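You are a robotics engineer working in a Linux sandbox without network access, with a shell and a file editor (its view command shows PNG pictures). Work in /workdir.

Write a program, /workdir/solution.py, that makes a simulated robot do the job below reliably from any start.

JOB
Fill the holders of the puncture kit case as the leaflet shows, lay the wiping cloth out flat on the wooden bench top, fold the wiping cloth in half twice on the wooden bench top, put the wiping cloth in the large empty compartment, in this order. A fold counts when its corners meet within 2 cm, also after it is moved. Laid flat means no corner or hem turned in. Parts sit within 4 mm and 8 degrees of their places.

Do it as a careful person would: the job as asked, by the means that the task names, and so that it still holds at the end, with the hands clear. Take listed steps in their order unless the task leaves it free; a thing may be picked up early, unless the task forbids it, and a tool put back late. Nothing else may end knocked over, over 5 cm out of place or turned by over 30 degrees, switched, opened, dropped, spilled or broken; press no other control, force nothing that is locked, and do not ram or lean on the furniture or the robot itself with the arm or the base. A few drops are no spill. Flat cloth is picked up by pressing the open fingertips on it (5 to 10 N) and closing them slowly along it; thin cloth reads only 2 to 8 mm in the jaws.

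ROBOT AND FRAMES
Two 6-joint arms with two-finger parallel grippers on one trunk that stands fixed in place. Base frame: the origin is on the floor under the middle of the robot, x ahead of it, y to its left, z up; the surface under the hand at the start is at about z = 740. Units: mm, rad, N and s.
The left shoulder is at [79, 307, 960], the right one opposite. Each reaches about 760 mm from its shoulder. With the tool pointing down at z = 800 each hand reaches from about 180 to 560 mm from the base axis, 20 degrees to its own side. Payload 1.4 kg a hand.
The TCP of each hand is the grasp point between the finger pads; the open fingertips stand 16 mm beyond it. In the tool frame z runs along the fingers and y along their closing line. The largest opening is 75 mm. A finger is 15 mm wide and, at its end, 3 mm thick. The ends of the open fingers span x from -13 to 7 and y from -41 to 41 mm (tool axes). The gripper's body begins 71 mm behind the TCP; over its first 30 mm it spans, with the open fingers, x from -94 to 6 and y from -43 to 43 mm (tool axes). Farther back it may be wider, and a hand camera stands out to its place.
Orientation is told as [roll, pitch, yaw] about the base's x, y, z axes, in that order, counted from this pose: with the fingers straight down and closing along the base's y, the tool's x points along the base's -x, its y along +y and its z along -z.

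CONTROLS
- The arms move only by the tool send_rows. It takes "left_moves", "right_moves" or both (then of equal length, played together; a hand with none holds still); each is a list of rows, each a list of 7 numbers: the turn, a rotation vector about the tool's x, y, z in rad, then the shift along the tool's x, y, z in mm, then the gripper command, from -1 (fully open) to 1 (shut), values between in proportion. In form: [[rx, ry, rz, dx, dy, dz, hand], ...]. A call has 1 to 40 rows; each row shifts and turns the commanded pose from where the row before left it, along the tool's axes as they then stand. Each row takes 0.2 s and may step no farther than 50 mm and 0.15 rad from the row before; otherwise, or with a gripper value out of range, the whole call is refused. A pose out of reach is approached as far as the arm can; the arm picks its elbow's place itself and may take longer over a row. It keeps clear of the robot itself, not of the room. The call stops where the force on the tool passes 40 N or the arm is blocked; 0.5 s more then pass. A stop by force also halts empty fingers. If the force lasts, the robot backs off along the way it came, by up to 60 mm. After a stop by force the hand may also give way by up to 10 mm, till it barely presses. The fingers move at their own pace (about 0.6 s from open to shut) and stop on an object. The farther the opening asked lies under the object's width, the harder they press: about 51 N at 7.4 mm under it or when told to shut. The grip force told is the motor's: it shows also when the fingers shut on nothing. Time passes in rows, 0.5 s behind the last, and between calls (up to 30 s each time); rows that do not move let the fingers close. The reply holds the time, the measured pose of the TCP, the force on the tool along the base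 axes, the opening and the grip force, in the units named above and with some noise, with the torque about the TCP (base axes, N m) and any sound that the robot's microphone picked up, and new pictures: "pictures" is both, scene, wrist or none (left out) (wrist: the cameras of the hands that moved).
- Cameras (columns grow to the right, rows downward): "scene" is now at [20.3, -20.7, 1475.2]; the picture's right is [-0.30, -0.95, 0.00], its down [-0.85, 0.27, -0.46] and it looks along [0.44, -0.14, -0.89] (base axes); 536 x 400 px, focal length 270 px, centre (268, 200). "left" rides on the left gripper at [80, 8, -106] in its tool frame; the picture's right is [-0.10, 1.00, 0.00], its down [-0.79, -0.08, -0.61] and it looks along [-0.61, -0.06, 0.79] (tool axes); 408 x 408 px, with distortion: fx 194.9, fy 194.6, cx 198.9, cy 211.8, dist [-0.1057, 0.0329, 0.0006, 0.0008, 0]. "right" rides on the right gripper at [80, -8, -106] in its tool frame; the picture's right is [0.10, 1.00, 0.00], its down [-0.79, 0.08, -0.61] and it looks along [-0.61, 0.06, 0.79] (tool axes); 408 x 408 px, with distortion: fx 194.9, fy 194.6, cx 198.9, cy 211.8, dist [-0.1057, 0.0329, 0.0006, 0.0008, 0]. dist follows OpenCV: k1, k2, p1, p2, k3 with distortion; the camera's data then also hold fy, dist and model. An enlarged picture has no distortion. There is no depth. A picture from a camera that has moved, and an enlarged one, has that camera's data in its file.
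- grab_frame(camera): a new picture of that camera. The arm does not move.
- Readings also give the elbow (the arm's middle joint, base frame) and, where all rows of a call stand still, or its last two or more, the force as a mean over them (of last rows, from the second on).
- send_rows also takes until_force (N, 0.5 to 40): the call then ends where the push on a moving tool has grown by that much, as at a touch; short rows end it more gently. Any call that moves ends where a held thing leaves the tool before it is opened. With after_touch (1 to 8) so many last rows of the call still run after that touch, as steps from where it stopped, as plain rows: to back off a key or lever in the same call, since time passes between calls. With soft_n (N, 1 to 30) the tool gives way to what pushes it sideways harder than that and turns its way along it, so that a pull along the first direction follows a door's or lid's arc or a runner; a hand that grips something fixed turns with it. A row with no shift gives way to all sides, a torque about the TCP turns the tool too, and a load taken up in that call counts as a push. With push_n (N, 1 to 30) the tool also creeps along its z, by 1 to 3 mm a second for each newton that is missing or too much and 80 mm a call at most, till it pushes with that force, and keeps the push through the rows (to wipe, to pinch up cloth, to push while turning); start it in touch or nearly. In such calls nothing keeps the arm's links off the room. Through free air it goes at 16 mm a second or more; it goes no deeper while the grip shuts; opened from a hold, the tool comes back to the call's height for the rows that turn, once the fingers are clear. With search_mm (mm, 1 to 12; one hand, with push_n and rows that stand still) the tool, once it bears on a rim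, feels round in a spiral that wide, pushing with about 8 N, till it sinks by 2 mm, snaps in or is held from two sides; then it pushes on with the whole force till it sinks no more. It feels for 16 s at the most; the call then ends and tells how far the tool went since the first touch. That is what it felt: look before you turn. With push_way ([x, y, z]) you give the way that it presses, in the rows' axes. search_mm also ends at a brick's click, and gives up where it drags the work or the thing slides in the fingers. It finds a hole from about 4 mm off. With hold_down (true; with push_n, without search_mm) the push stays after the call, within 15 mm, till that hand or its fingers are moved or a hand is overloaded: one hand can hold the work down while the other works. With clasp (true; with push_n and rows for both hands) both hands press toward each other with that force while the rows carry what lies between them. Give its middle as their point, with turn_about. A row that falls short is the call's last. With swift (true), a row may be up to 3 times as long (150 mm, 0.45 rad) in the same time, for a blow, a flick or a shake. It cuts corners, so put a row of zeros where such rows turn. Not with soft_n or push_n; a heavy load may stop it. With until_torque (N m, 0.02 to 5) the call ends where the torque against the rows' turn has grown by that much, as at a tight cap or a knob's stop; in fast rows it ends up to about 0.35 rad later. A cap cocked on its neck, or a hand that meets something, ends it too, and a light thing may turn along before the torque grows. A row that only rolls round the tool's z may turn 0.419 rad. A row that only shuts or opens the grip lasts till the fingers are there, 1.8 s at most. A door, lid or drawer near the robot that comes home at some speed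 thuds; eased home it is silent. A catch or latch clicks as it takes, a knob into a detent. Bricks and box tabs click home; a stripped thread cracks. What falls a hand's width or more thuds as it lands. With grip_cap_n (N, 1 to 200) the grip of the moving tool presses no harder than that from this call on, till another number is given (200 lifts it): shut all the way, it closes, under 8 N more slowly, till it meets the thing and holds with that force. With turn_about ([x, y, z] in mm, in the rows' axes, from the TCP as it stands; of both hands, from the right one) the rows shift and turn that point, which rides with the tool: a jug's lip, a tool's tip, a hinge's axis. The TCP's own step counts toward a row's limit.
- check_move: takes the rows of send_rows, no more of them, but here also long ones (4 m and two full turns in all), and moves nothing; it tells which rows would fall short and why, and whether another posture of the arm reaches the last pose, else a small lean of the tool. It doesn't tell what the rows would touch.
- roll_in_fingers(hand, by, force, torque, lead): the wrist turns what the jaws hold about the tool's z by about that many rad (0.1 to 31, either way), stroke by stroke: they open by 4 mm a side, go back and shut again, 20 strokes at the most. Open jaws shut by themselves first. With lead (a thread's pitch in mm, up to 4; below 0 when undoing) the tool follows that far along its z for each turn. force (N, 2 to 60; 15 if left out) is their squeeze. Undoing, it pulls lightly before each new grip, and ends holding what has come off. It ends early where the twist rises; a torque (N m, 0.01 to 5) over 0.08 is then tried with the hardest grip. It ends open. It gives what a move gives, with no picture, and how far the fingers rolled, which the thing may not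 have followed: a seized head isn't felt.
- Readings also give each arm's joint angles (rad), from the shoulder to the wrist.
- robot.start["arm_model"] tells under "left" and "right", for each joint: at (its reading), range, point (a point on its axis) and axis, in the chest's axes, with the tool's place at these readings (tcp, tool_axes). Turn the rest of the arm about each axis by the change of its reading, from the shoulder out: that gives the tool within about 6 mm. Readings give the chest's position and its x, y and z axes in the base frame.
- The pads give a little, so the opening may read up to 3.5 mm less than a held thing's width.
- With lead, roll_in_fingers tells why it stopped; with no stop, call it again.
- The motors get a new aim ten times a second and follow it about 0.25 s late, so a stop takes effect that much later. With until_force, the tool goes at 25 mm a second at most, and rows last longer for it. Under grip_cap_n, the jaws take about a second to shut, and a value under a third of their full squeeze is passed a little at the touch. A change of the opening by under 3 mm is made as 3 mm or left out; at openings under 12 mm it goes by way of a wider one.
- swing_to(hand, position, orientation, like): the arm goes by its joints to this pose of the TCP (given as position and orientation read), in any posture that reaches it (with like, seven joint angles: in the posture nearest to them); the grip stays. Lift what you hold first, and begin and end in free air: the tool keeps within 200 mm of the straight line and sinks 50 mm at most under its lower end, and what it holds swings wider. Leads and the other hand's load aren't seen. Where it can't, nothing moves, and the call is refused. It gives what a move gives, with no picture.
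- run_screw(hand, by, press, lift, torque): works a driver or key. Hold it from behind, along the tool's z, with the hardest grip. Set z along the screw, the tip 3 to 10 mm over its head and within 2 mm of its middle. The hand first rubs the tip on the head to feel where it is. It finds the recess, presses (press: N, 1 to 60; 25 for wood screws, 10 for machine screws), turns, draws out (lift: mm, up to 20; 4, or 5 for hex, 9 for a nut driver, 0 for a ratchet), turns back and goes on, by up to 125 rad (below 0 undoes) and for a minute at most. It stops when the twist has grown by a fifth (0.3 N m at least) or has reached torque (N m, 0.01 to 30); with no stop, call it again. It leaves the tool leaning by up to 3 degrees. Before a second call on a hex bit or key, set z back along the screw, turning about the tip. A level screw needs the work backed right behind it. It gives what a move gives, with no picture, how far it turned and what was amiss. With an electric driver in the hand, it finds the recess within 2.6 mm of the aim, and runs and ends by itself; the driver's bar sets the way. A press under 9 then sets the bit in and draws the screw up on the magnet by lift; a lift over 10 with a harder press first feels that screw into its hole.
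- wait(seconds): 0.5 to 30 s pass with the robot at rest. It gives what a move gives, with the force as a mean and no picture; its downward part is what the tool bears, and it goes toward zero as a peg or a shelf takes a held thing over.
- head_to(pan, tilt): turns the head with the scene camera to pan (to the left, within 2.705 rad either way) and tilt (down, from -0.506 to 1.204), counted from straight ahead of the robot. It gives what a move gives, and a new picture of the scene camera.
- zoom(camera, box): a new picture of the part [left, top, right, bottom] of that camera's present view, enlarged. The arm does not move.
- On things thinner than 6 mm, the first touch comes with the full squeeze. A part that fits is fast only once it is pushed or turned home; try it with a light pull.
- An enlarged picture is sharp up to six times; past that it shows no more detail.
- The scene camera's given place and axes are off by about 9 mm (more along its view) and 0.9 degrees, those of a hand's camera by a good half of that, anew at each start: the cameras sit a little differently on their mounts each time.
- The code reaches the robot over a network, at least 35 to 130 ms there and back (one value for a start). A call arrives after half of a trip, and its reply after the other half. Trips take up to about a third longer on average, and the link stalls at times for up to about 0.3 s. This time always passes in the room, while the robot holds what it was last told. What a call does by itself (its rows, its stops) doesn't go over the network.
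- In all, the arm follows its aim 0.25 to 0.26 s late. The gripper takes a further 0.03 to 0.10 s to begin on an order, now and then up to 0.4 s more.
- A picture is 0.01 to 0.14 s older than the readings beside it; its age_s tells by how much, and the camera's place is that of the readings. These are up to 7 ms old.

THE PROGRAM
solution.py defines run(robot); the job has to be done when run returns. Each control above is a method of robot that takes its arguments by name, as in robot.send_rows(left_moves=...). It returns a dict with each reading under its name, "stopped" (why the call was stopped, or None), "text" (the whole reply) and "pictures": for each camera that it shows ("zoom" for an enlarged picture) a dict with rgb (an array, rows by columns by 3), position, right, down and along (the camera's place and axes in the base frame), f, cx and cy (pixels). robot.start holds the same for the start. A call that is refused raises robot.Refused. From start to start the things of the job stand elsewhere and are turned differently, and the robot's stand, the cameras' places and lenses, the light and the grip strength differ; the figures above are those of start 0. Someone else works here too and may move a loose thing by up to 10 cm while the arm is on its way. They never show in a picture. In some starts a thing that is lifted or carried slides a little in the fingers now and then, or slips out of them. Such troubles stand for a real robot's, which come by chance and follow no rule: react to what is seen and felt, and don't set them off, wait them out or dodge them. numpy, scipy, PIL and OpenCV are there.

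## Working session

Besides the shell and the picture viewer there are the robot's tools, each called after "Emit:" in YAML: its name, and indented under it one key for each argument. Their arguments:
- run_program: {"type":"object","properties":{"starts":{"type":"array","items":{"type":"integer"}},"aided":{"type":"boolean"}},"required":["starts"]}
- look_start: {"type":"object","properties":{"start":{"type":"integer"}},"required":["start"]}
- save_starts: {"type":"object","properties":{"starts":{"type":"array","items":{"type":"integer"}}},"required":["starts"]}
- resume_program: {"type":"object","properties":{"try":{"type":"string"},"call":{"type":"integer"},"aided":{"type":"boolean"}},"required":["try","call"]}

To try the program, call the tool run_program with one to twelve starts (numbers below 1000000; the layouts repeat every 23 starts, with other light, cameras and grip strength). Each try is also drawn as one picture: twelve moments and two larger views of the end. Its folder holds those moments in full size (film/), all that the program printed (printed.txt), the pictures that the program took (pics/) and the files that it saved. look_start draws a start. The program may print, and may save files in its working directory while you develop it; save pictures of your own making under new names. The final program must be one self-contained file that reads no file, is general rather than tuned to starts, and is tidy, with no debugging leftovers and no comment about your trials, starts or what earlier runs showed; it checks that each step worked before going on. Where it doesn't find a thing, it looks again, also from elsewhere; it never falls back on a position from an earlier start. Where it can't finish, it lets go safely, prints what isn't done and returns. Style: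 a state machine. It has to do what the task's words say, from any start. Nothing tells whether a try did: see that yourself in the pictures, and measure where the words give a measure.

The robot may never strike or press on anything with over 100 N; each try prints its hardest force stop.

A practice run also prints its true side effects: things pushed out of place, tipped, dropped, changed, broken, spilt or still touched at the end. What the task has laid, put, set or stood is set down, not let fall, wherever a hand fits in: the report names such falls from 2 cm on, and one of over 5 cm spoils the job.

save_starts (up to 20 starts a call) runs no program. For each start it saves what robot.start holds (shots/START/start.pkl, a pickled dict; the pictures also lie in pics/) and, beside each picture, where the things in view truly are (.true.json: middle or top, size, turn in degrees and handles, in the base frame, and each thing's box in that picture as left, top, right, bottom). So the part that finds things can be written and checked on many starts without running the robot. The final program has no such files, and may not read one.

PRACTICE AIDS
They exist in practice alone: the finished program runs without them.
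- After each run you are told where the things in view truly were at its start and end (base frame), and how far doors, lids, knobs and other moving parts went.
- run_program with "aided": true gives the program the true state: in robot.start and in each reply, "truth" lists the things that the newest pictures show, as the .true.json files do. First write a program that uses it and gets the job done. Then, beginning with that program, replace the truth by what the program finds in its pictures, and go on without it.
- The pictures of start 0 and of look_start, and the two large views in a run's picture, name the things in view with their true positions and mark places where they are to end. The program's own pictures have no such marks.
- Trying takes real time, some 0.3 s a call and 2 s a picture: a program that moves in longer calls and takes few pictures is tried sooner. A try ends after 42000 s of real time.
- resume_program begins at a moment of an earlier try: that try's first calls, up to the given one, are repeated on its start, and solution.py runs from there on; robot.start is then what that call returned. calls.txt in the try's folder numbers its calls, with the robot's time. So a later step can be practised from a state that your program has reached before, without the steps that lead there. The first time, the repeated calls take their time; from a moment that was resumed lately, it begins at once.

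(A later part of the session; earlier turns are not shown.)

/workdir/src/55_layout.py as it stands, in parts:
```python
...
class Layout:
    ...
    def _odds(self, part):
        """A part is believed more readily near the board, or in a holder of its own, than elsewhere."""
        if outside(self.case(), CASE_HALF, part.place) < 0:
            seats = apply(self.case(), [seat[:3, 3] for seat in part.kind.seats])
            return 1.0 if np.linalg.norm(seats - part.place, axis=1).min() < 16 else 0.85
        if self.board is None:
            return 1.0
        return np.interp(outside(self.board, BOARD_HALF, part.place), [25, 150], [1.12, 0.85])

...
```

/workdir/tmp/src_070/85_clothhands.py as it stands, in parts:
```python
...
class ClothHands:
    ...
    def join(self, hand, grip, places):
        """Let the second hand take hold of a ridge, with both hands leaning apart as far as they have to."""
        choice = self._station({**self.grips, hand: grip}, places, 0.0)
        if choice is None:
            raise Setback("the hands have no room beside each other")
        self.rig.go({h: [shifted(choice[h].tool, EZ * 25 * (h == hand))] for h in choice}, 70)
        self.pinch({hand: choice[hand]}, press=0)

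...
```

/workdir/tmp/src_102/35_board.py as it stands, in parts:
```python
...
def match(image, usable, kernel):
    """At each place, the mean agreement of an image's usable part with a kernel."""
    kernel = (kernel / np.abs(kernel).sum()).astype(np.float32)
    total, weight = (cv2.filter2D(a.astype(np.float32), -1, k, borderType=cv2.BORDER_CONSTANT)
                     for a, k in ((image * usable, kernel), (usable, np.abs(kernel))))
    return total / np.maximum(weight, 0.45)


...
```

```bash
cd /workdir && cat src/85*.py src/87*.py
```

```text
Grip = namedtuple("Grip", "cost tool yaw tilt")


class ClothHands:
    """Pinches the cloth with one hand or both, carries it and lays it down."""
    PRESS = 8.5

    def __init__(self, rig):
        self.rig, self.grips, self.room = rig, {}, 12

    def holds(self, hand):
        return hand in self.grips and 1.0 < self.rig.width(hand) < 16

    # Postures

    def _reaches(self, hand, T):
        return reach_margin(hand, T) > -0.1 and self.rig.margin(hand, T, 15) > 0.08

    def _choices(self, options):
        """Choices of a grip for each hand with which the arms stay apart, the best first."""
        for grips in sorted(product(*options.values()), key=lambda grips: sum(grip.cost for grip in grips)):
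            choice = dict(zip(options, grips))
            tools = [choice[hand].tool for hand in HANDS if hand in choice]
            readings = map(self.rig.calibration.reading_for, HANDS, tools)
            if len(tools) == 1 or arms_gap(*tools) > self.room and arms_gap(*readings) > self.room + 2:
                yield choice

    def _upright(self, hand, place, yaw):
        """Postures with both fingertips on the bench, the least tilted first."""
        for tilt in sorted(np.arange(-0.48, 0.81, 0.08), key=abs):
            T = tips_pose(place, yaw, tilt)
            if self._reaches(hand, T) and self._reaches(hand, shifted(T, EZ * 30)):
                yield Grip(3 * tilt ** 2 + 0.1 * abs(wrap(yaw - bearing(hand, place))), T, yaw, tilt)

    def _pinching(self, hand, place, across, freedom, skew):
        for off, flip in product(np.unique(np.linspace(-freedom, freedom, 7)), (-1, 1)):
            yaw = wrap(heading(across) + off + flip * np.pi / 2)
            for grip in self._upright(hand, place, yaw + skew):
                yield grip._replace(cost=grip.cost + abs(off), yaw=yaw)

    def _holding(self, hand, grip, place, turn, lean):
        """Postures with the fingertips at a place; they cost the more, the farther they are from the lean asked for."""
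        yaw = grip.yaw + turn
        best_tilt, best_sway = grip.tilt + lean @ level(yaw), lean @ level(yaw + np.pi / 2)
        tilts = best_tilt + np.arange(-0.3, 0.9, 0.1)
        for tilt in tilts[(tilts > -0.52) & (tilts < min(0.8 + (place[2] - BENCH_Z) / 200, 1.2))]:
            for sway in sorted(np.arange(-1.0, 1.05, 0.1), key=lambda sway: abs(sway - best_sway)):
                T = tips_pose(place, yaw, tilt, sway)
                if self._reaches(hand, T) and over_bench(T) > 6:
                    yield Grip(2 * (tilt - best_tilt) ** 2 + (sway - best_sway) ** 2, T, yaw, tilt)
                    break

    def _station(self, grips, places, turn=0.0, lean=0 * EZ):
        return next(self._choices({hand: list(self._holding(hand, grips[hand], place, turn, lean))
                                   for hand, place in places.items()}), None)

    def plan(self, places, across, freedom=0.0, stations=(), skews=(0.0, 0.0)):
        """The best grips at places that close about along a direction and can be taken through stations, or None.

        Where the cloth lies askew, so does the grip, and it is turned straight on the way to the first station.
        """
        options = {hand: list(self._pinching(hand, places[hand], across, freedom, skew)) for hand, skew in zip(places, skews)}
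        for self.room in (40, 12):
            tried = Counter()
            for grips in self._choices(options):
                facing = tuple(level(grip.yaw) @ np.cross(EZ, across) > 0 for grip in grips.values())
                tried[facing] += 1
                if tried[facing] in (1, 4, 12) and all(self._station(grips, *station) for station in stations):
                    return grips
        return None

    def _track(self, paths, off):
        """Postures for as much of their paths as the fingertips can follow on the bench; two hands lean apart."""
        track = []
        for places in zip(*paths.values()):
            options = {}
            for hand, place in zip(paths, places):
                grip = Grip(0, None, bearing(hand, paths[hand][0]) + off * SIDE[hand], 0)
                options[hand] = (islice(self._upright(hand, place, grip.yaw), 1) if len(paths) == 1
                                 else self._holding(hand, grip, place, 0, -EY * SIDE[hand] * 0.45))
            track.append(next(self._choices(options), None))
            if track[-1] is None:
                return track[:-1]
        return track

    # Moves

    def hover(self, cloth, grips, opening, sight):
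        """Bring the open fingers over their grips; gives these as the hands' own cameras place them."""
        rig = self.rig
        if grips is None:
            raise Setback("the cloth is out of reach")
        rig.jaws.update(dict.fromkeys(grips, opening))
        rise = max(28, *(BENCH_Z + 140 - apply(grip.tool, CAMERA)[2] for grip in grips.values()))
        self._approach({hand: shifted(grip.tool, EZ * rise) for hand, grip in grips.items()})
        sighted = {}
        for hand, grip in grips.items():
            shift = cloth.shift_in(rig.look(hand), at_height(apply(grip.tool, TIPS), cloth.grid[0, 0, 2]), sight)
            if shift is None:
                raise Setback("the cloth is not where it was seen")
            sighted[hand] = grip._replace(tool=shifted(grip.tool, shift))
        return sighted

    def _press(self, tools, force):
        """Set the fingertips straight down at poses and press; gives the poses that the hands then aim at."""
        rig = self.rig
        rig.go({hand: [shifted(T, EZ * 9)] for hand, T in tools.items()}, 70)
        for hand, T in tools.items():
            rig.ease(hand, shifted(T, EZ * 7), 1.5)
        aims = {hand: pressing(hand, T, force) for hand, T in tools.items()}
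        rig.go({hand: [shifted(rig.aimed(hand), -EZ * 11)] * 2 + [T] for hand, T in aims.items()}, 50, rest=1, loaded=True)
        for hand in tools: trace_hand(rig, hand, tools[hand])
        return aims

    def stroke(self, cloth, *paths, sight=150):
        """Draw the cloth along one path or two under the fingertips, which leaves no crease in it; False if out of reach."""
        self.room = 20
        track = max((self._track(dict(zip(hands, paths)), off)
                     for hands in combinations(HANDS, len(paths)) for off in np.arange(-0.75, 0.8, 0.25)),
                    key=lambda track: len(track) - max((grip.cost for step in track for grip in step.values()), default=0) / 3)
        if len(track) < 2:
            return False
        hands = self._press({hand: grip.tool for hand, grip in self.hover(cloth, track[0], 20 if len(paths) == 1 else 3, sight).items()}, 4.5)
        trace("stroke", "both" if len(hands) > 1 else list(hands)[0], len(track), len(paths[0]))
        self.rig.move({hand: [pressing(hand, step[hand].tool, 4.5) for step in track[1:]] for hand in hands}, 70, rest=1, loaded=True)
        for hand in hands: trace_hand(self.rig, hand)
        self.rig.move({hand: [shifted(self.rig.at(hand), EZ * rise) for rise in (3, 25)] for hand in hands}, 70)
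        return True

    def pinch(self, cloth, grips, sight=70, press=PRESS, toward=0 * EZ):
        """Press the fingers on the cloth, shut them and lift them a little.

        Where layers must not shift, the fingers shut toward the one that pins them down. Fingers that stay
        empty try again, harder and farther that way; gives by how much they were moved.
        """
        rig, way = self.rig, toward * 18
        for force, deeper in ((press, 0), (1.6 * press, 13)):
            tools = {hand: shifted(grip.tool, toward * deeper) for hand, grip in self.hover(cloth, grips, 40.0, sight).items()}
            aims = self._press(tools, force)
            rig.work_jaws(0.0, {hand: shifted(T, way) for hand, T in aims.items()}, grip_cap_n=200)
            rig.move({hand: [shifted(T, way + EZ * 8)] for hand, T in tools.items()}, 70)
            self.grips.update(grips)
            for hand in tools: trace("pinch", hand, grips[hand].yaw, grips[hand].tilt, rig.width(hand))
            grips = {hand: grip for hand, grip in grips.items() if not self.holds(hand)}
            if not grips:
                return toward * deeper
        raise Setback("the fingers did not get hold of the cloth")

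    def take_edge(self, cloth, hand, place, inward, stations):
        """Take a folded edge with all its layers: one finger pins them at a place, and the other, a little lower,
        closes in from outside."""
        grips = self.plan({hand: place - inward * 18}, inward, 0.0, stations)
        for grip in list((grips or {}).values()):
            sway = 0.05 * inward @ level(grip.yaw + np.pi / 2)
            grips[hand] = grip._replace(tool=tips_pose(place - inward * 18, grip.yaw, grip.tilt, sway))
        return self.pinch(cloth, grips, 150, 4.0, inward)

    def _approach(self, targets):
        """Bring hands to poses; two come in from the sides."""
        middle = np.mean([T[:3, 3] for T in targets.values()], 0)
        for hand, T in targets.items():
            out = (T[:3, 3] - middle) * [1, 1, 0]
            self.rig.travel(hand, self._aside(hand, T, unit(out) * max(130 - np.linalg.norm(out), 0)), BENCH_Z + 90)
        self.rig.move({hand: [T] for hand, T in targets.items()}, rest=1)

    def _aside(self, hand, T, way):
        return self.rig.raised(hand, shifted(T, way), T[2, 3] + 25)

    def carry(self, stations, speed=100.0):
        """Take the held places through stations: a point for each hand, how far the hands have turned, and which
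        way and how far the fingers lean."""
        choices = [self._station(self.grips, *station) for station in stations]
        if None in choices:
            raise Setback("the cloth cannot be taken there")
        while choices:
            paths = {hand: [choice[hand].tool for choice in choices] for hand in self.grips}
            stopped = self.rig.move(paths, speed, loaded=len(paths) > 1)
            if not all(self.holds(hand) for hand in paths):
                raise Setback("the cloth slipped from the fingers")
            choices = choices[self.rig.passed(paths):] if stopped else []

    def set_down(self, toward):
        """Lower whatever is still held, drawing it out toward a place, and let go."""
        empty = [hand for hand in self.grips if not self.holds(hand)]
        for hand in empty:
            del self.grips[hand]
            self.rig.set_jaws(hand, 44.0)
            self.rig.park(hand)
        tips = {hand: apply(self.rig.at(hand), TIPS) for hand in self.grips}
        if tips:
            way = toward - np.mean(list(tips.values()), 0)
            for share in np.array([1, 0.5, 0]) * min(-way[2] / 120, 1):
                station = {hand: at_height(tip + way * share, BENCH_Z + 10) for hand, tip in tips.items()}, 0.0
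                if self._station(self.grips, *station):
                    self.carry([station])
                    break
            self.let_go(0 * way)

    def let_go(self, onward, opening=44.0, smooth=False, hands=HANDS):
        """Open the fingers and rise. To smooth the pinched place out, upright fingers press on it as they open."""
        rig = self.rig
        tools = {hand: rig.at(hand) for hand in hands if self.grips.pop(hand, None)}
        starts, ends, aims = dict(tools), {}, {}
        for hand, T in tools.items():
            if smooth and abs(T[2, 1]) < 0.15:
                T = shifted(T, EZ * (BENCH_Z + 2 + 5.5 * abs(T[2, 0]) - apply(T, TIPS)[2]))
                ends[hand] = shifted(T, onward * opening / 2)
                starts[hand], aims[hand] = (pressing(hand, held, 6.0) for held in (T, ends[hand]))
            else:
                aims[hand] = ends[hand] = shifted(T, onward * 8 + EZ * abs(T[2, 1]) * opening / 2)
        rig.move({hand: [T] for hand, T in starts.items()}, 50, loaded=True)
        rig.work_jaws(opening, aims)
        for hand in tools: trace_hand(rig, hand)
        middle = np.mean([T[:3, 3] for T in ends.values()], 0)
        rig.move({hand: [T, shifted(T, EZ * 22), self._aside(hand, shifted(T, EZ * 22), unit(T[:3, 3] - middle) * 60)]
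                  for hand, T in ends.items()}, 80)


# The second fold's half circle: the turn, the rise, the slack in mm, and how far the fingers lean over the cloth.
SWING = ((0, 0.2, 0, 0), (0.3, 0.4, 6, 0), (0.9, 0.5, 10, 0), (1.57, 0.52, 11, 0.1), (2.1, 0.48, 10, 0.3),
         (2.53, 0.4, 7, 0.5), (2.83, 0.3, 4, 0.7), (3.02, 0.18, 2, 0.8), (3.1, 0.1, 0, 0.9), (np.pi, 0.02, 0, 0.9))


class ClothWork:
    """Spreads, folds and stows the cloth, on the free strip of bench beside the parts board."""

    def __init__(self, rig, board):
        self.rig, self.hands, self.board = rig, ClothHands(rig), board
        self.y = min(0.0, apply(board, rectangle(BOARD_HALF))[:, 1].min() - CLOTH_SIDE / 2 - 35)
        self.begin(0)

    def begin(self, sense):
        """Start over. The cloth is best laid out from its near hem, or with a sense of -1 from its far one."""
        self.lays = self.stretches = self.strokes = self.pulls = 0
        self.sense = sense
        self.curl = 0.0  # how much length the corner that comes to lie on top has lost to a curl
        self.turned = 0.0  # how far the hand that holds the first crease has turned since it took it
        self.crease = -EY  # which way the second crease faces

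    def point(self, x, aside, height):
        return np.array([x, self.y + aside, BENCH_Z + height])

    def look(self):
        self.rig.park(*(hand for hand in HANDS if not self.hands.holds(hand)))
        for pan, tilt in HEAD_POSES:
            covered = spot_cloth(self.rig.turn_head(pan, tilt))
            if covered is not None:
                cloth = ClothMap(self.rig.zoom_on(covered[::5], 75), covered.mean(0))
                if cloth.area > 8000:
                    trace_cloth(cloth)
                    return cloth
        raise Setback("the cloth was not found")

    def off_board(self, points):
        """How far points are from the parts board."""
        return outside(self.board, BOARD_HALF, points).min()

    # Spreading

    def spread(self):
        """One step toward a flat cloth; True once it is flat."""
        cloth = self.look()
        if cloth.unevenness < 1.25 + 0.2 * self.strokes + 0.08 * self.lays and self.off_board(cloth.outline) > 0:
            return True
        opened = cloth.area / CLOTH_SIDE ** 2
        hems = sorted((hem for hem in cloth.hems() if hem.flaws < 4.5),
                      key=lambda hem: hem.flaws + (0.15 + 0.4 * self.sense) * hem.outward[0] + 1.5 * hem.outward[1] ** 4)[:3]
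        trace("hems", [(round(h.flaws, 1), round(h.outward[0], 1)) for h in hems])
        if not (self._drag(cloth) or opened < 0.9 and self._fetch(cloth) or opened > 0.5 and self._stretch(cloth)
                or opened > 0.75 and self._smooth(cloth)
                or (opened > 0.7 or self.lays < 3 * self.pulls + 3) and any(self._lay(cloth, hem, opened < 0.7) for hem in hems)):
            self._pull(cloth)
        return False

    def _fetch(self, cloth):
        """Draw the cloth toward the robot by the middle of its near side."""
        side = cloth.side_facing(-EX)
        start = at_height(cloth.hold_near(side.middle, side.outward, 24, 20), BENCH_Z)
        return start[0] > 340 and self.hands.stroke(cloth, np.linspace(start, self.point(265, -20, 0), 6))

    def _stretch(self, cloth):
        """Draw the left and the right side apart where a pleat between them is deepest; False if there is none."""
        left, right = cloth.side_facing(EY).points[::-1], cloth.side_facing(-EY).points
        options = []
        for *shares, inset in ((0.88, 0.88, 20), (0.55, 0.88, 20), (0.88, 0.55, 20), (0.5, 0.5, 20), (0, 0, 10)):
            a, b = (at_height(cloth.hold_near(side[int(share * len(side))], EX, 0, inset), BENCH_Z)
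                    for side, share in zip((left, right), shares))
            lack = np.hypot(CLOTH_SIDE - 2 * inset, CLOTH_SIDE * (shares[0] - shares[1])) - np.linalg.norm(a - b)
            leftward = np.clip(self.y + 110 - a[1], 0, lack)
            options.append((lack, [a, a + unit(a - b) * (leftward + 6)], [b, b + unit(b - a) * (lack - leftward + 6)]))
        trace("CLOTH stretch", [int(p[0]) for p in options])
        self.stretches += 1
        return self.stretches < 6 and any(self.hands.stroke(cloth, *paths) for lack, *paths
                                          in sorted(options, key=itemgetter(0), reverse=True) if 12 < lack < 150)

    def _smooth(self, cloth):
        """Draw the cloth away from its most uneven side, which then trails flat."""
        def roughness(k):
            before, side, after = (cloth.sides[(k + step) % 4] for step in (-1, 0, 1))
            drawn_in = CLOTH_SIDE - min(before.length, after.length)
            return side.sag + drawn_in + 10 * self.sense * side.outward[0] - 6 * side.turns.sum()

        side = cloth.sides[max(range(4), key=roughness) - 2]
        way = side.outward * min(75, self.off_board(side.points + side.outward * 75) + 70)
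        way[0] = max(way[0], min(205 - cloth.outline[:, 0].min(), 0))
        start = side.middle - side.outward * 35
        trace("CLOTH smooth", way)
        self.strokes += 1
        return self.strokes < 4 and self.hands.stroke(cloth, [start, start + way])

    def _drag(self, cloth):
        """Slide the heap sideways past the board by its near right corner, so that the near hem trails straight behind it."""
        inner = cloth.points[(cloth.depth[cloth.mask] > 24) & (outside(self.board, BOARD_HALF, cloth.points) > 30)]
        beyond = apply(self.board, rectangle(BOARD_HALF))[:, 0].max() + 75
        if not len(inner) or cloth.outline[:, 1].max() < self.y + 175 or cloth.outline[:, 0].min() < beyond - 150:
            return False
        start = at_height(inner[(inner @ level(-0.7 * np.pi)).argmax()], BENCH_Z)
        path = np.linspace(start, self.point(min(start[0], 580), -135, 0), 9)
        path[2:, 0] = np.maximum(path[2:, 0], min(beyond, start[0] + 80))
        return start[1] > path[-1, 1] + 30 and self.hands.stroke(cloth, path, sight=70)

    def _pull(self, cloth):
        """Drag the cloth by one corner, so that a hem trails straight behind it."""
        way = level(np.pi * (0.25 if self.sense < 0 and self.pulls % 2 == 0 else -0.75))
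        around = 50 if cloth.area < 0.3 * CLOTH_SIDE ** 2 else 16
        self.sense, self.strokes, self.pulls = 0, 0, self.pulls + 1
        for corner in sorted(cloth.corners, key=lambda k: -cloth.outline[k] @ way - 25 * min(cloth.turns[k], 1.4)):
            tip = cloth.outline[corner]
            outward = unit(tip - cloth.points[np.linalg.norm(cloth.points - tip, axis=1) < 45].mean(0))
            place = cloth.hold_near(tip, outward, 24, around)
            place[2] += (BOARD_TOP - BENCH_Z) * (self.off_board(place) < 12)
            plans = []
            for hand in HANDS:
                trail = self._trailing(hand, place)
                grips = self.hands.plan({hand: place}, outward, 1.2, trail)
                if grips:
                    plans.append((grips[hand].cost + trail[-1][0][hand][1] / 100, grips, trail))
            if plans:
                _, grips, trail = min(plans, key=itemgetter(0))
                self.hands.pinch(cloth, grips)
                self.hands.carry(trail)
                self.hands.let_go(-EY, smooth=True)
                return
        raise Setback("no corner of the cloth is within reach")

    def _trailing(self, hand, start):
        """Stations that draw the cloth out behind a corner; where there is no run-up, it is first lifted back."""
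        goal = self.point(370, -125, 0)
        goal[1] = max(goal[1], ARM_BASE[hand][1] - 540)
        path = [start + (goal - start) * share + EZ * height for share, height in ((0.15, 45), (0.5, 45), (1, 20), (1, 8))]
        if np.linalg.norm(goal - start) < 200:
            path[:1] = [goal + [40, 100, 200], goal + [60, 270, 280], goal + [40, 200, 120]]
        return [({hand: point}, 0.0) for point in path]

    def _lay(self, cloth, hem, doubled):
        """Hang the cloth up by the ends of a hem and draw it out over the bench, if the hands can do that.

        A doubled cloth is pinched far from its edges, where the fingers take the top layer alone.
        """
        inset, depth, around = (50, 55, 45) if doubled else (19 if hem.flaws < 1.4 else 45, 32, 19)
        places, skews, span = {}, [], min(len(hem.points) + 20, CLOTH_SIDE)
        for hand in HANDS:
            corner, skew = hem.end_for(hand)
            outward = rot(EZ * skew) @ hem.outward
            places[hand] = cloth.hold_near(corner + rot(EZ * skew) @ unit(hem.middle - corner) * inset, outward, depth, around)
            span -= abs(np.cross(places[hand] - corner, outward)[2]) + 2
            skews.append(skew)
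        sense, apart = np.sign(hem.outward[0]), places["left"] - places["right"]
        trace("CLOTH lay", skews, span, np.linalg.norm(apart), hem.flaws)
        stations = self._draping(places, np.cross(unit(apart), EZ) * sense,
                                 CLOTH_SIDE - depth - 10, self.point(400 + (152 - depth) * sense, 0, 0), EX * sense,
                                 np.linalg.norm(apart) - span, 60, ((18, 24), (0, 6)))
        if self.off_board(list(places.values())) < 30 or np.linalg.norm(places["left"] - places["right"]) < 120:
            return False
        grips = self.hands.plan(places, hem.outward, 0.0, [stations[2], stations[-2]], skews)
        if grips:
            self.lays, self.stretches, self.strokes, self.sense = self.lays + 1, 3, 0, sense
            self.hands.pinch(cloth, grips)
            self._drape(stations)
            self.hands.let_go(EX * sense, smooth=True)
        return bool(grips)

    @staticmethod
    def _draping(places, facing, length, end, onward, slack=2, slide=55, ending=((0, 8),)):
        """Stations that hang so long a cloth up from some places, turn it to face onward, and draw it out to an end."""
        start, turn = np.mean(list(places.values()), 0), wrap(heading(onward) - heading(facing))
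        top = end - onward * (length + slide) + EZ * (length + 30)
        rising = [(start + EZ * length * 0.5, 0), (at_height((2 * start + top) / 3, top[2]), turn / 3), (top, turn)]
        slope = [(-length * rest - slide * lag, length * rest + 8) for rest, lag in ((1, 0.85), (0.85, 0.4), (0.5, 0.15), (0.15, 0))]
        sinking = [(end + onward * ahead + EZ * height, turn) for ahead, height in (*slope, *ending)]
        offsets = {hand: place - start - unit(place - start) * slack / 2 for hand, place in places.items()}
        return [({hand: middle + rot(EZ * turned) @ offset for hand, offset in offsets.items()}, turned)
                for middle, turned in rising + sinking]

    def _drape(self, stations):
        self.hands.carry(stations[:3])
        self.rig.robot.wait(seconds=1.0)
        trace_hang(self.rig)
        self.hands.carry(stations[3:])

    # Folding

    def fold_once(self):
        """Lift the cloth by the line that halves it, so that its halves hang together, and lay it down crease first.

        The right hand keeps hold of its end of the crease, where both layers are joined, for the second fold.
        """
        cloth, length = self.look(), CLOTH_SIDE / 2 - 18
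        right, left = cloth.box.reshape(2, 2, 3).mean(1)
        along = unit(left - right)
        facing = np.cross(EZ, along)
        self.curl = np.interp(-cloth.depth_at(cloth.box)[0], (2.5, 6), (0, 8))
        places = {"left": cloth.halfway(left - along * 15, facing) - facing * 1.5, "right": cloth.halfway(right + along * 15, facing)}
        stations = self._draping(places, facing, length, self.point(378, -20, 0), -EX)
        stations[-4:] = [(*station, EX * lean) for station, lean in zip(stations[-4:], (0.27, 0.63, 0.9, 0.9))]
        ends, self.turned, _ = stations[-1]
        swing = self._swinging(ends["right"], ends["left"])
        self.hands.pinch(cloth, self.hands.plan(places, facing, 0.0, stations[2::5] + swing[3::3]), 180)
        self._drape(stations)
        tc(self.rig, "laid")
        self.hands.let_go(-EX, 20, hands=["left"])

    def fold_twice(self):
        """Swing the right end of the crease round onto its left end."""
        cloth, hand = self.look(), "right"
        left, right = cloth.side_facing(-EX).ends
        along = unit(cloth.box[2] - cloth.box[1])
        inward = np.cross(along, EZ)
        if not self.hands.holds(hand):
            self.turned = 0.0
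            self.hands.take_edge(cloth, hand, right + along * 20 + inward * 18, inward, self._swinging(right, left)[3::3])
        start = at_height(apply(self.rig.at(hand), TIPS), left[2])
        end = left - along * (6 - self.curl) + inward * 13 + EZ * 10
        trace_swing(self, cloth, start)
        self.hands.carry(self._swinging(start, end)[:6], 80)
        self.rig.robot.wait(seconds=0.5)
        trace_wide(self.rig, hand)
        shift = cloth.shift_in(self.rig.look(hand), left, 55)
        self.hands.carry(self._swinging(start, end + (0 if shift is None else shift))[6:], 60)
        trace_views(self.rig, "down")
        self.hands.let_go(-inward, 20)

    def _swinging(self, start, end):
        """Stations on a half circle that leans over the cloth's open side, so that the free corners trail into place."""
        stations = []
        for turn, rise, slack, sway in SWING:
            outward = level(heading(start - end) + turn)
            way = (outward * np.cos(rise) + EZ * np.sin(rise)) * (np.linalg.norm(end - start) / 2 - slack)
            stations.append(({"right": (start + end) / 2 + way}, self.turned + turn, outward * rise + np.cross(outward, EZ) * sway))
        return stations

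    # Stowing

    def stow(self):
        """Draw the folded cloth by its closed corner over the case's wall and into the compartment."""
        cloth, hand, case = self.look(), "right", self.rig.calibration.case()
        crease = cloth.side_facing(self.crease)
        facing = unit(crease.outward - crease.along)
        held = cloth.box[(cloth.box @ facing).argmax()] - facing * 34
        diagonal = heading(case[:3, 0] * np.sign(case[0, 0])) - 0.75 * np.pi
        end = apply(case, [COMPARTMENT_X, 0, CASE_FLOOR]) + level(diagonal) * 72
        stations = self._towing(hand, held, facing, end, diagonal)
        self.hands.take_edge(cloth, hand, held, -crease.outward, stations)
        try:
            self.hands.carry(stations, 80)
        finally:
            closing = self.rig.at(hand)[:3, 1]
            self.crease = closing * np.sign(closing @ crease.outward)
        self.hands.let_go(0 * EX, 30)

    @staticmethod
    def _towing(hand, start, facing, end, diagonal):
        """Stations on a curve over the wall. The hand turns as the trailing cloth does, and at last onto the diagonal."""
        way = level(diagonal + 0.5) * min(np.linalg.norm(end - start) / 2, 200)
        gate, bend = end - way, end - 1.3 * way
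        path = [(1 - t) ** 2 * start + 2 * t * (1 - t) * bend + t ** 2 * gate for t in np.linspace(0, 1, 61)]
        path += list(np.linspace(gate, end, 61)[1:])
        tail, stations = start - facing * 125, []
        for step, point in enumerate(path):
            tail = point - unit(point - tail) * 125
            yaw = np.interp(step, (85, 120), (heading(point - tail), diagonal - 0.27))
            height = np.interp(step, (0, 40, 60, 100, 120), (12, 25, 50, 45, 8))
            stations.append(({hand: point + EZ * height}, wrap(yaw - heading(facing))))
        return stations[10::10]

    def settle(self, view, case, leeway):
        """Whether a view shows the cloth within the compartment's walls; if it is only partly there, it is drawn in."""
        frame = case @ pose(np.eye(3), [COMPARTMENT_X, 0, CASE_FLOOR])
        cloth = ClothMap(view, frame[:3, 3], 220, frame[2, 3] + 5)
        points = apply(inverse(frame), cloth.points) * [1, 1, 0]
        inside = np.abs(points).max(1) < 70
        if cloth.area < 8000 or inside.sum() < 1500:
            raise Setback("the cloth is not in the compartment")
        trace_cloth(cloth)
        trace("CLOTH in", "%d" % np.abs(points).max(), "%d %d" % tuple((points.min(0) + points.max(0))[:2] / 2), cloth.folds)
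        if np.abs(points).max() < COMPARTMENT_HALF + leeway:
            return True
        way = -(points.min(0) + points.max(0)) / 2
        options = points[inside & (cloth.depth[cloth.mask] > 12)]
        start = options[np.linalg.norm(options + way / 2, axis=1).argmin()]
        self.hands.stroke(cloth, apply(frame, [start, np.clip(start + way + unit(way) * 4, -65, 65)]), sight=110)
        return False
```

```bash
cd /workdir && sed -i 's/\[25, 150\], \[1.12, 0.85\]/[25, 150], [1.18, 0.85]/' src/55_layout.py && time python3 dev/p2.py 2>&1 | cut -c1-200
```

```text
23 2s ['FALSE e key 0.60', 'FALSE e key 0.48']
24 2s ['FALSE e key 0.47']
25 2s ['lever yaw -179 tilt 5/0', 'FALSE e key 0.61']
26 2s ['FALSE h tin 0.52', 'FALSE e key 0.55']
27 2s ['FALSE e key 0.64']
28 2s ['FALSE e key 0.67', 'FALSE e key 0.58']
29 2s ['MISS ridge 498', 'FALSE ridge 0.71', 'FALSE e key 0.69', 'FALSE e key 0.62']
30 2s ['FALSE e key 0.48']
31 2s ['lever yaw 1 tilt 8/21', 'FALSE e key 0.65', 'FALSE e key 0.56']
32 2s ['MISS ridge 507', 'e key yaw 0 tilt 0/29']
33 2s ['FALSE e key 0.64', 'FALSE e key 0.61']
34 2s ['FALSE e key 0.42']
35 2s ['FALSE e key 0.61', 'FALSE e key 0.56', 'ottle yaw -179 tilt 90/90']
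36 3s ['FALSE e key 0.63', 'FALSE e key 0.54']
37 2s ['FALSE e key 0.64', 'FALSE e key 0.56', 'FALSE e key 0.43']
38 3s ['lever yaw -179 tilt 7/11', 'FALSE e key 0.62', 'FALSE e key 0.60', 'FALSE e key 0.44']
39 3s ['lever yaw 176 tilt 8/46', 'FALSE e key 0.60', 'FALSE e key 0.52', 'FALSE e key 0.46', 'FALSE e key 0.45']
40 2s ['FALSE e key 0.66', 'FALSE e key 0.57']
41 2s ['FALSE e key 0.58', 'FALSE e key 0.57']
42 2s ['FALSE e key 0.58', 'FALSE e key 0.53', 'FALSE e key 0.45']
43 2s ['FALSE h tin 0.43', 'FALSE e key 0.68', 'FALSE e key 0.57']
44 2s ['MISS h tin 172', 'MISS e key 194', 'FALSE e key 0.62', 'FALSE e key 0.58']
45 2s ['FALSE e key 0.60', 'FALSE e key 0.56']
tyre lever [0.54 1.67 7.8  0.86 1.11 1.16]
gas cartridge [0.27 2.12 4.53 0.67 0.75 0.87]
patch tin [0.18 1.56 3.38 0.91 1.07 1.1 ]
spoke key [0.49 2.24 4.56 0.71 0.81 0.92]
glue bottle [1.39 2.47 7.14 0.72 0.79 0.85]
real	0m50.774s
user	0m50.578s
sys	0m0.168s
```

```bash
cd /workdir && cat dev/release.py && python3 dev/release.py && wc solution.py && cat > dev/lint.py <<'E'
import ast,re,sys
src=open('/workdir/solution.py').read();t=ast.parse(src)
names=set()
for n in ast.walk(t):
    if isinstance(n,(ast.FunctionDef,ast.ClassDef)): names.add(n.name)
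    if isinstance(n,ast.Name) and isinstance(n.ctx,ast.Store): names.add(n.id)
    if isinstance(n,ast.Attribute) and isinstance(n.ctx,ast.Store): names.add(n.attr)
    if isinstance(n,ast.alias): names.add(n.asname or n.name)
loads={n.id for n in ast.walk(t) if isinstance(n,ast.Name) and isinstance(n.ctx,ast.Load)}|{n.attr for n in ast.walk(t) if isinstance(n,ast.Attribute) and isinstance(n.ctx,ast.Load)}
print('unused',sorted(names-loads))
import builtins
glob={n.name for n in t.body if isinstance(n,(ast.FunctionDef,ast.ClassDef))}
for n in t.body:
    if not isinstance(n,(ast.FunctionDef,ast.ClassDef)):
        for m in ast.walk(n):
            if isinstance(m,ast.Name) and isinstance(m.ctx,ast.Store): glob.add(m.id)
            if isinstance(m,ast.alias): glob.add(m.asname or m.name)
fs=[n for n in t.body if isinstance(n,ast.FunctionDef)]+[m for n in t.body if isinstance(n,ast.ClassDef) for m in n.body if isinstance(m,ast.FunctionDef)]
for f in fs:
    st={m.id for m in ast.walk(f) if isinstance(m,ast.Name) and isinstance(m.ctx,ast.Store)}|{m.arg for m in ast.walk(f) if isinstance(m,ast.arg)}|{m.name for m in ast.walk(f) if isinstance(m,(ast.FunctionDef,ast.ExceptHandler)) and m is not f and m.name}
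    ld={m.id for m in ast.walk(f) if isinstance(m,ast.Name) and isinstance(m.ctx,ast.Load)}
    u=st-ld-{'_','self'};m=ld-st-glob-set(dir(builtins))
    if u or m: print(f.name,'unused',u,'missing',m)
L=src.split('\n')
print('long',[(i+1,len(l)) for i,l in enumerate(L) if len(l)>120].__len__(),'trailing',[i+1 for i,l in enumerate(L) if l!=l.rstrip()])
E
python3 dev/lint.py
```

```text
import glob,re,ast,sys
out=[]
for f in sorted(glob.glob('/workdir/src/*.py')):
    for l in open(f):
        if re.match(r'\s*(for \w+ in \w+: )?(trace\w*|tc)\(',l): continue
        out.append(re.sub(r'''V\.get\(["']\w+["'], ([^)]*)\)''',r'\1',l))
s=''.join(out).replace('def run(self, state=None):\n        state = state or self.find_case','def run(self):\n        state = self.find_case').replace('self.surprise','misfit')
s=re.sub(r'\n *self\.view = view\n','\n',s)
ast.parse(s);assert not re.search(r'trace|V\.get|_DBG',s)
open('/workdir/solution.py','w').write(s);print(s.count('\n'),'lines')
2772 lines
  2772  17257 138968 solution.py
unused ['_', '__init__', 'takewhile']
pinch unused set() missing {'PRESS'}
run unused {'setback'} missing set()
long 37 trailing [783]
```

```bash
cd /workdir && cat src/00*.py | head -60; awk 'length>120 && !/trace/ {print FILENAME":"FNR": "$0}' src/00* src/10* src/20* src/30* src/35* src/50* src/60* src/82*
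```

```text
"""Pack a puncture kit: fill the holders, then spread, fold and stow the wiping cloth.

Lengths are in mm and angles in rad. A pose is a 4 x 4 matrix in the base frame.
"""
from collections import Counter, namedtuple
from contextlib import suppress
from copy import copy
from functools import cached_property
from itertools import chain, combinations, islice, product, takewhile
from operator import itemgetter

import cv2
import numpy as np
from scipy import ndimage
from scipy.spatial import ConvexHull, cKDTree
from scipy.spatial.transform import Rotation

HANDS = ("left", "right")
BENCH_Z = 740.0
EX, EY, EZ = np.eye(3)
by_first = itemgetter(0)


# ----------------------------------------------------------------------------- geometry

def unit(v):
    v = np.asarray(v, float)
    return v / (np.linalg.norm(v, axis=-1, keepdims=True) + 1e-12)


def wrap(angle):
    return (angle + np.pi) % (2 * np.pi) - np.pi


def heading(v):
    return np.arctan2(v[1], v[0])


def level(angle):
    """The level unit vector with this heading."""
    return np.array([np.cos(angle), np.sin(angle), 0.0])


def at_height(point, z):
    return np.array([point[0], point[1], z], float)


def rot(v):
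    return cv2.Rodrigues(np.array(v, float))[0]


def rotvec(R):
    return Rotation.from_matrix(R).as_rotvec()


def turn_between(a, b):
    """The shortest turn from one unit vector to another."""
    return unit(np.cross(a, b) + 1e-9) * np.arccos(np.clip(a @ b, -1, 1))


src/50_cloth.py:128:         """The middle of a line across the flat cloth. What the line lacks in length lies in waves, told by their sheen."""
src/50_cloth.py:180:         """How far a point appears shifted in another view, judged by the outline around it; None if that is not there."""
src/50_cloth.py:195:             inward = sum(np.outer(self.depth_at(moved + 6 * e) - self.depth_at(moved - 6 * e), e) / 12 for e in (EX, EY))
src/82_planner.py:24:         if min((outer[:, 2] - self.layout.ground(outer)).min(), hand_clearance(T, opening, self.walls), room + 2) < least:
src/82_planner.py:54:                     best[key] = min(best.get(key, NO_GRASP), Grasp(self.strain(hand, tool), hand, tool, hold), key=by_first)
src/82_planner.py:67:             tool[2, 3] += apply(T, self.kind.corners)[:, 2].min() - apply(tool @ grasp.hold, self.kind.corners)[:, 2].min()
src/82_planner.py:88:                 if np.ptp(layout.ground(foot)) == 0 and others.query(foot[:, :2])[0].min() > 4 and not layout.on_pegs(foot):
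src/82_planner.py:97:         return self._ways_by(stances[0], grasps, self.grasps(self.seat)[:12:2]) or self._ways_by(stances[-1], grasps[:8], [])
```

```bash
cd /workdir && cp -r src tmp/src_103 && sed -i 's/, product, takewhile/, product/' src/00_head.py && sed -i 's/ *$//' src/*.py && cat > dev/wrap.py <<'E'
import glob,re
for f in sorted(glob.glob('/workdir/src/*.py')):
    out=[];stack=[];doc=False
    for l in open(f).read().split('\n'):
        q=l.count('"""')
        if doc or q:
            doc^=q==1
            if len(l)>120: print('DOC',f[-16:],l.strip())
            out.append(l);continue
        c=[];s=None
        for i,ch in enumerate(l):
            if s:
                if ch==s: s=None
                continue
            if ch in '"\'': s=ch
            elif ch=='#': break
            elif ch in '([{': stack.append(i+1)
            elif ch in ')]}': stack.pop()
            elif ch==' ' and stack and l[:i].strip():
                kw=re.match(r' (for|if|and|or|else) ',l[i:]) 
                if (kw or l[i-1]==',' and not re.search(r'for [\w, *]*$',l[:i].split(' in ')[-1] if ' in ' in l[l[:i].rfind('for '):i] else l[:i])) and i<=120 and stack[-1]+len(l)-i-1<=120:
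                    c.append((len(stack)-0.5*bool(kw),-i,stack[-1],list(stack)))
        if len(l)>120 and not re.match(r'\s*(for \w+ in \w+: )?(trace\w*|tc)\(',l):
            if c:
                _,i,col,st=min(c);i=-i;out+=[l[:i],' '*col+l[i+1:]];print('\n'.join(x[8:] for x in out[-2:]));continue
            print('HAND',f[-16:],l.strip())
        out.append(l)
    open(f,'w').write('\n'.join(out))
E
python3 dev/wrap.py
```

```text
    belongs[colour] = cv2.morphologyEx(belongs[colour], cv2.MORPH_CLOSE,
                                       disc(int(2.8 * view.scale_at(T[:3, 3]))))
DOC /src/50_cloth.py """The middle of a line across the flat cloth. What the line lacks in length lies in waves, told by their sheen."""
DOC /src/50_cloth.py """How far a point appears shifted in another view, judged by the outline around it; None if that is not there."""
    inward = sum(np.outer(self.depth_at(moved + 6 * e) - self.depth_at(moved - 6 * e), e) / 12
                 for e in (EX, EY))
return np.concatenate([self.cloth[::4] + EZ * 12] + [apply(p.pose, p.kind.cloud) for p in self.parts
                                                     if p is not but])
DOC src/55_layout.py """The parts of a kind that a view shows, the clearest first; or only those near an expected pose, which is favoured."""
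    if 140 < spots[0, 0] < 720 and (expected is None
                                    or np.linalg.norm(spots - expected[:3, 3], axis=1).min() < 35):
DOC ir/src/70_rig.py """As move, for a way that has to be free. Where a joint comes to its end on the way, the hands go on from there."""
if min((outer[:, 2] - self.layout.ground(outer)).min(), hand_clearance(T, opening, self.walls),
       room + 2) < least:
            best[key] = min(best.get(key, NO_GRASP), Grasp(self.strain(hand, tool), hand, tool, hold),
                            key=by_first)
    tool[2, 3] += apply(T, self.kind.corners)[:, 2].min() - apply(tool @ grasp.hold, self.kind.corners)[:,
                                                                                                        2].min()
HAND rc/82_planner.py if np.ptp(layout.ground(foot)) == 0 and others.query(foot[:, :2])[0].min() > 4 and not layout.on_pegs(foot):
return self._ways_by(stances[0], grasps, self.grasps(self.seat)[:12:2]) or self._ways_by(stances[-1],
                                                                                         grasps[:8], [])
moves = apply(turned_about(seat, -kind.turn_onto(T, seat), seat[:3, 3]), kind.corners) - apply(seat,
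                                                                                               kind.corners)
        options.append((tilt - 4 * min(profile, 0.6) + 10 * max(0.25 - self.rig.margin(hand, T, 10), 0), hand,
                        T))
    passed = [stepped(a, step_between(a, b) * share) for a, b in zip(path, path[1:])
              for share in np.arange(8) / 7]
    if all(min(hand_clearance(T, rig.width(hand), things), tree.query(apply(T, load))[0].min()) > 12
           for T in passed):
return case, shifted(turned_about(tool, turn_between(T[:3, axis], seat[:3, axis]), T[:3, 3]),
                     seat[:3, 3] - T[:3, 3])
options = {hand: list(self._pinching(hand, places[hand], across, freedom, skew))
           for hand, skew in zip(places, skews)}
rig.go({hand: [shifted(rig.aimed(hand), -EZ * 11)] * 2 + [T] for hand, T in aims.items()}, 50, rest=1,
       loaded=True)
DOC 85_clothhands.py """Draw the cloth along one path or two under the fingertips, which leaves no crease in it; False if out of reach."""
            key=lambda track: len(track) - max((grip.cost for step in track for grip in step.values()),
                                               default=0) / 3)
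hands = self._press({hand: grip.tool for hand, grip in self.hover(cloth, track[0], 20 if len(paths) == 1
                                                                  else 3, sight).items()}, 4.5)
self.rig.move({hand: [pressing(hand, step[hand].tool, 4.5) for step in track[1:]] for hand in hands}, 70,
              rest=1, loaded=True)
    tools = {hand: shifted(grip.tool, toward * deeper)
             for hand, grip in self.hover(cloth, grips, 40.0, sight).items()}
HAND /87_clothwork.py key=lambda hem: hem.flaws + (0.15 + 0.4 * self.sense) * hem.outward[0] + 1.5 * hem.outward[1] ** 4)[:3]
        or (opened > 0.7 or self.lays < 3 * self.pulls + 3)
        and any(self._lay(cloth, hem, opened < 0.7) for hem in hems)):
DOC /87_clothwork.py """Slide the heap sideways past the board by its near right corner, so that the near hem trails straight behind it."""
path = [start + (goal - start) * share + EZ * height
        for share, height in ((0.15, 45), (0.5, 45), (1, 20), (1, 8))]
    places[hand] = cloth.hold_near(corner + rot(EZ * skew) @ unit(hem.middle - corner) * inset, outward, depth,
                                   around)
slope = [(-length * rest - slide * lag, length * rest + 8)
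         for rest, lag in ((1, 0.85), (0.85, 0.4), (0.5, 0.15), (0.15, 0))]
places = {"left": cloth.halfway(left - along * 15, facing) - facing * 1.5,
          "right": cloth.halfway(right + along * 15, facing)}
    self.hands.take_edge(cloth, hand, right + along * 20 + inward * 18, inward,
                         self._swinging(right, left)[3::3])
DOC /87_clothwork.py """Stations on a half circle that leans over the cloth's open side, so that the free corners trail into place."""
    stations.append(({"right": (start + end) / 2 + way}, self.turned + turn,
                     outward * rise + np.cross(outward, EZ) * sway))
DOC /87_clothwork.py """Stations on a curve over the wall. The hand turns as the trailing cloth does, and at last onto the diagonal."""
DOC rc/90_machine.py """The state machine. A state is a method that does a step, checks it and gives the next state, or None at the end."""
```

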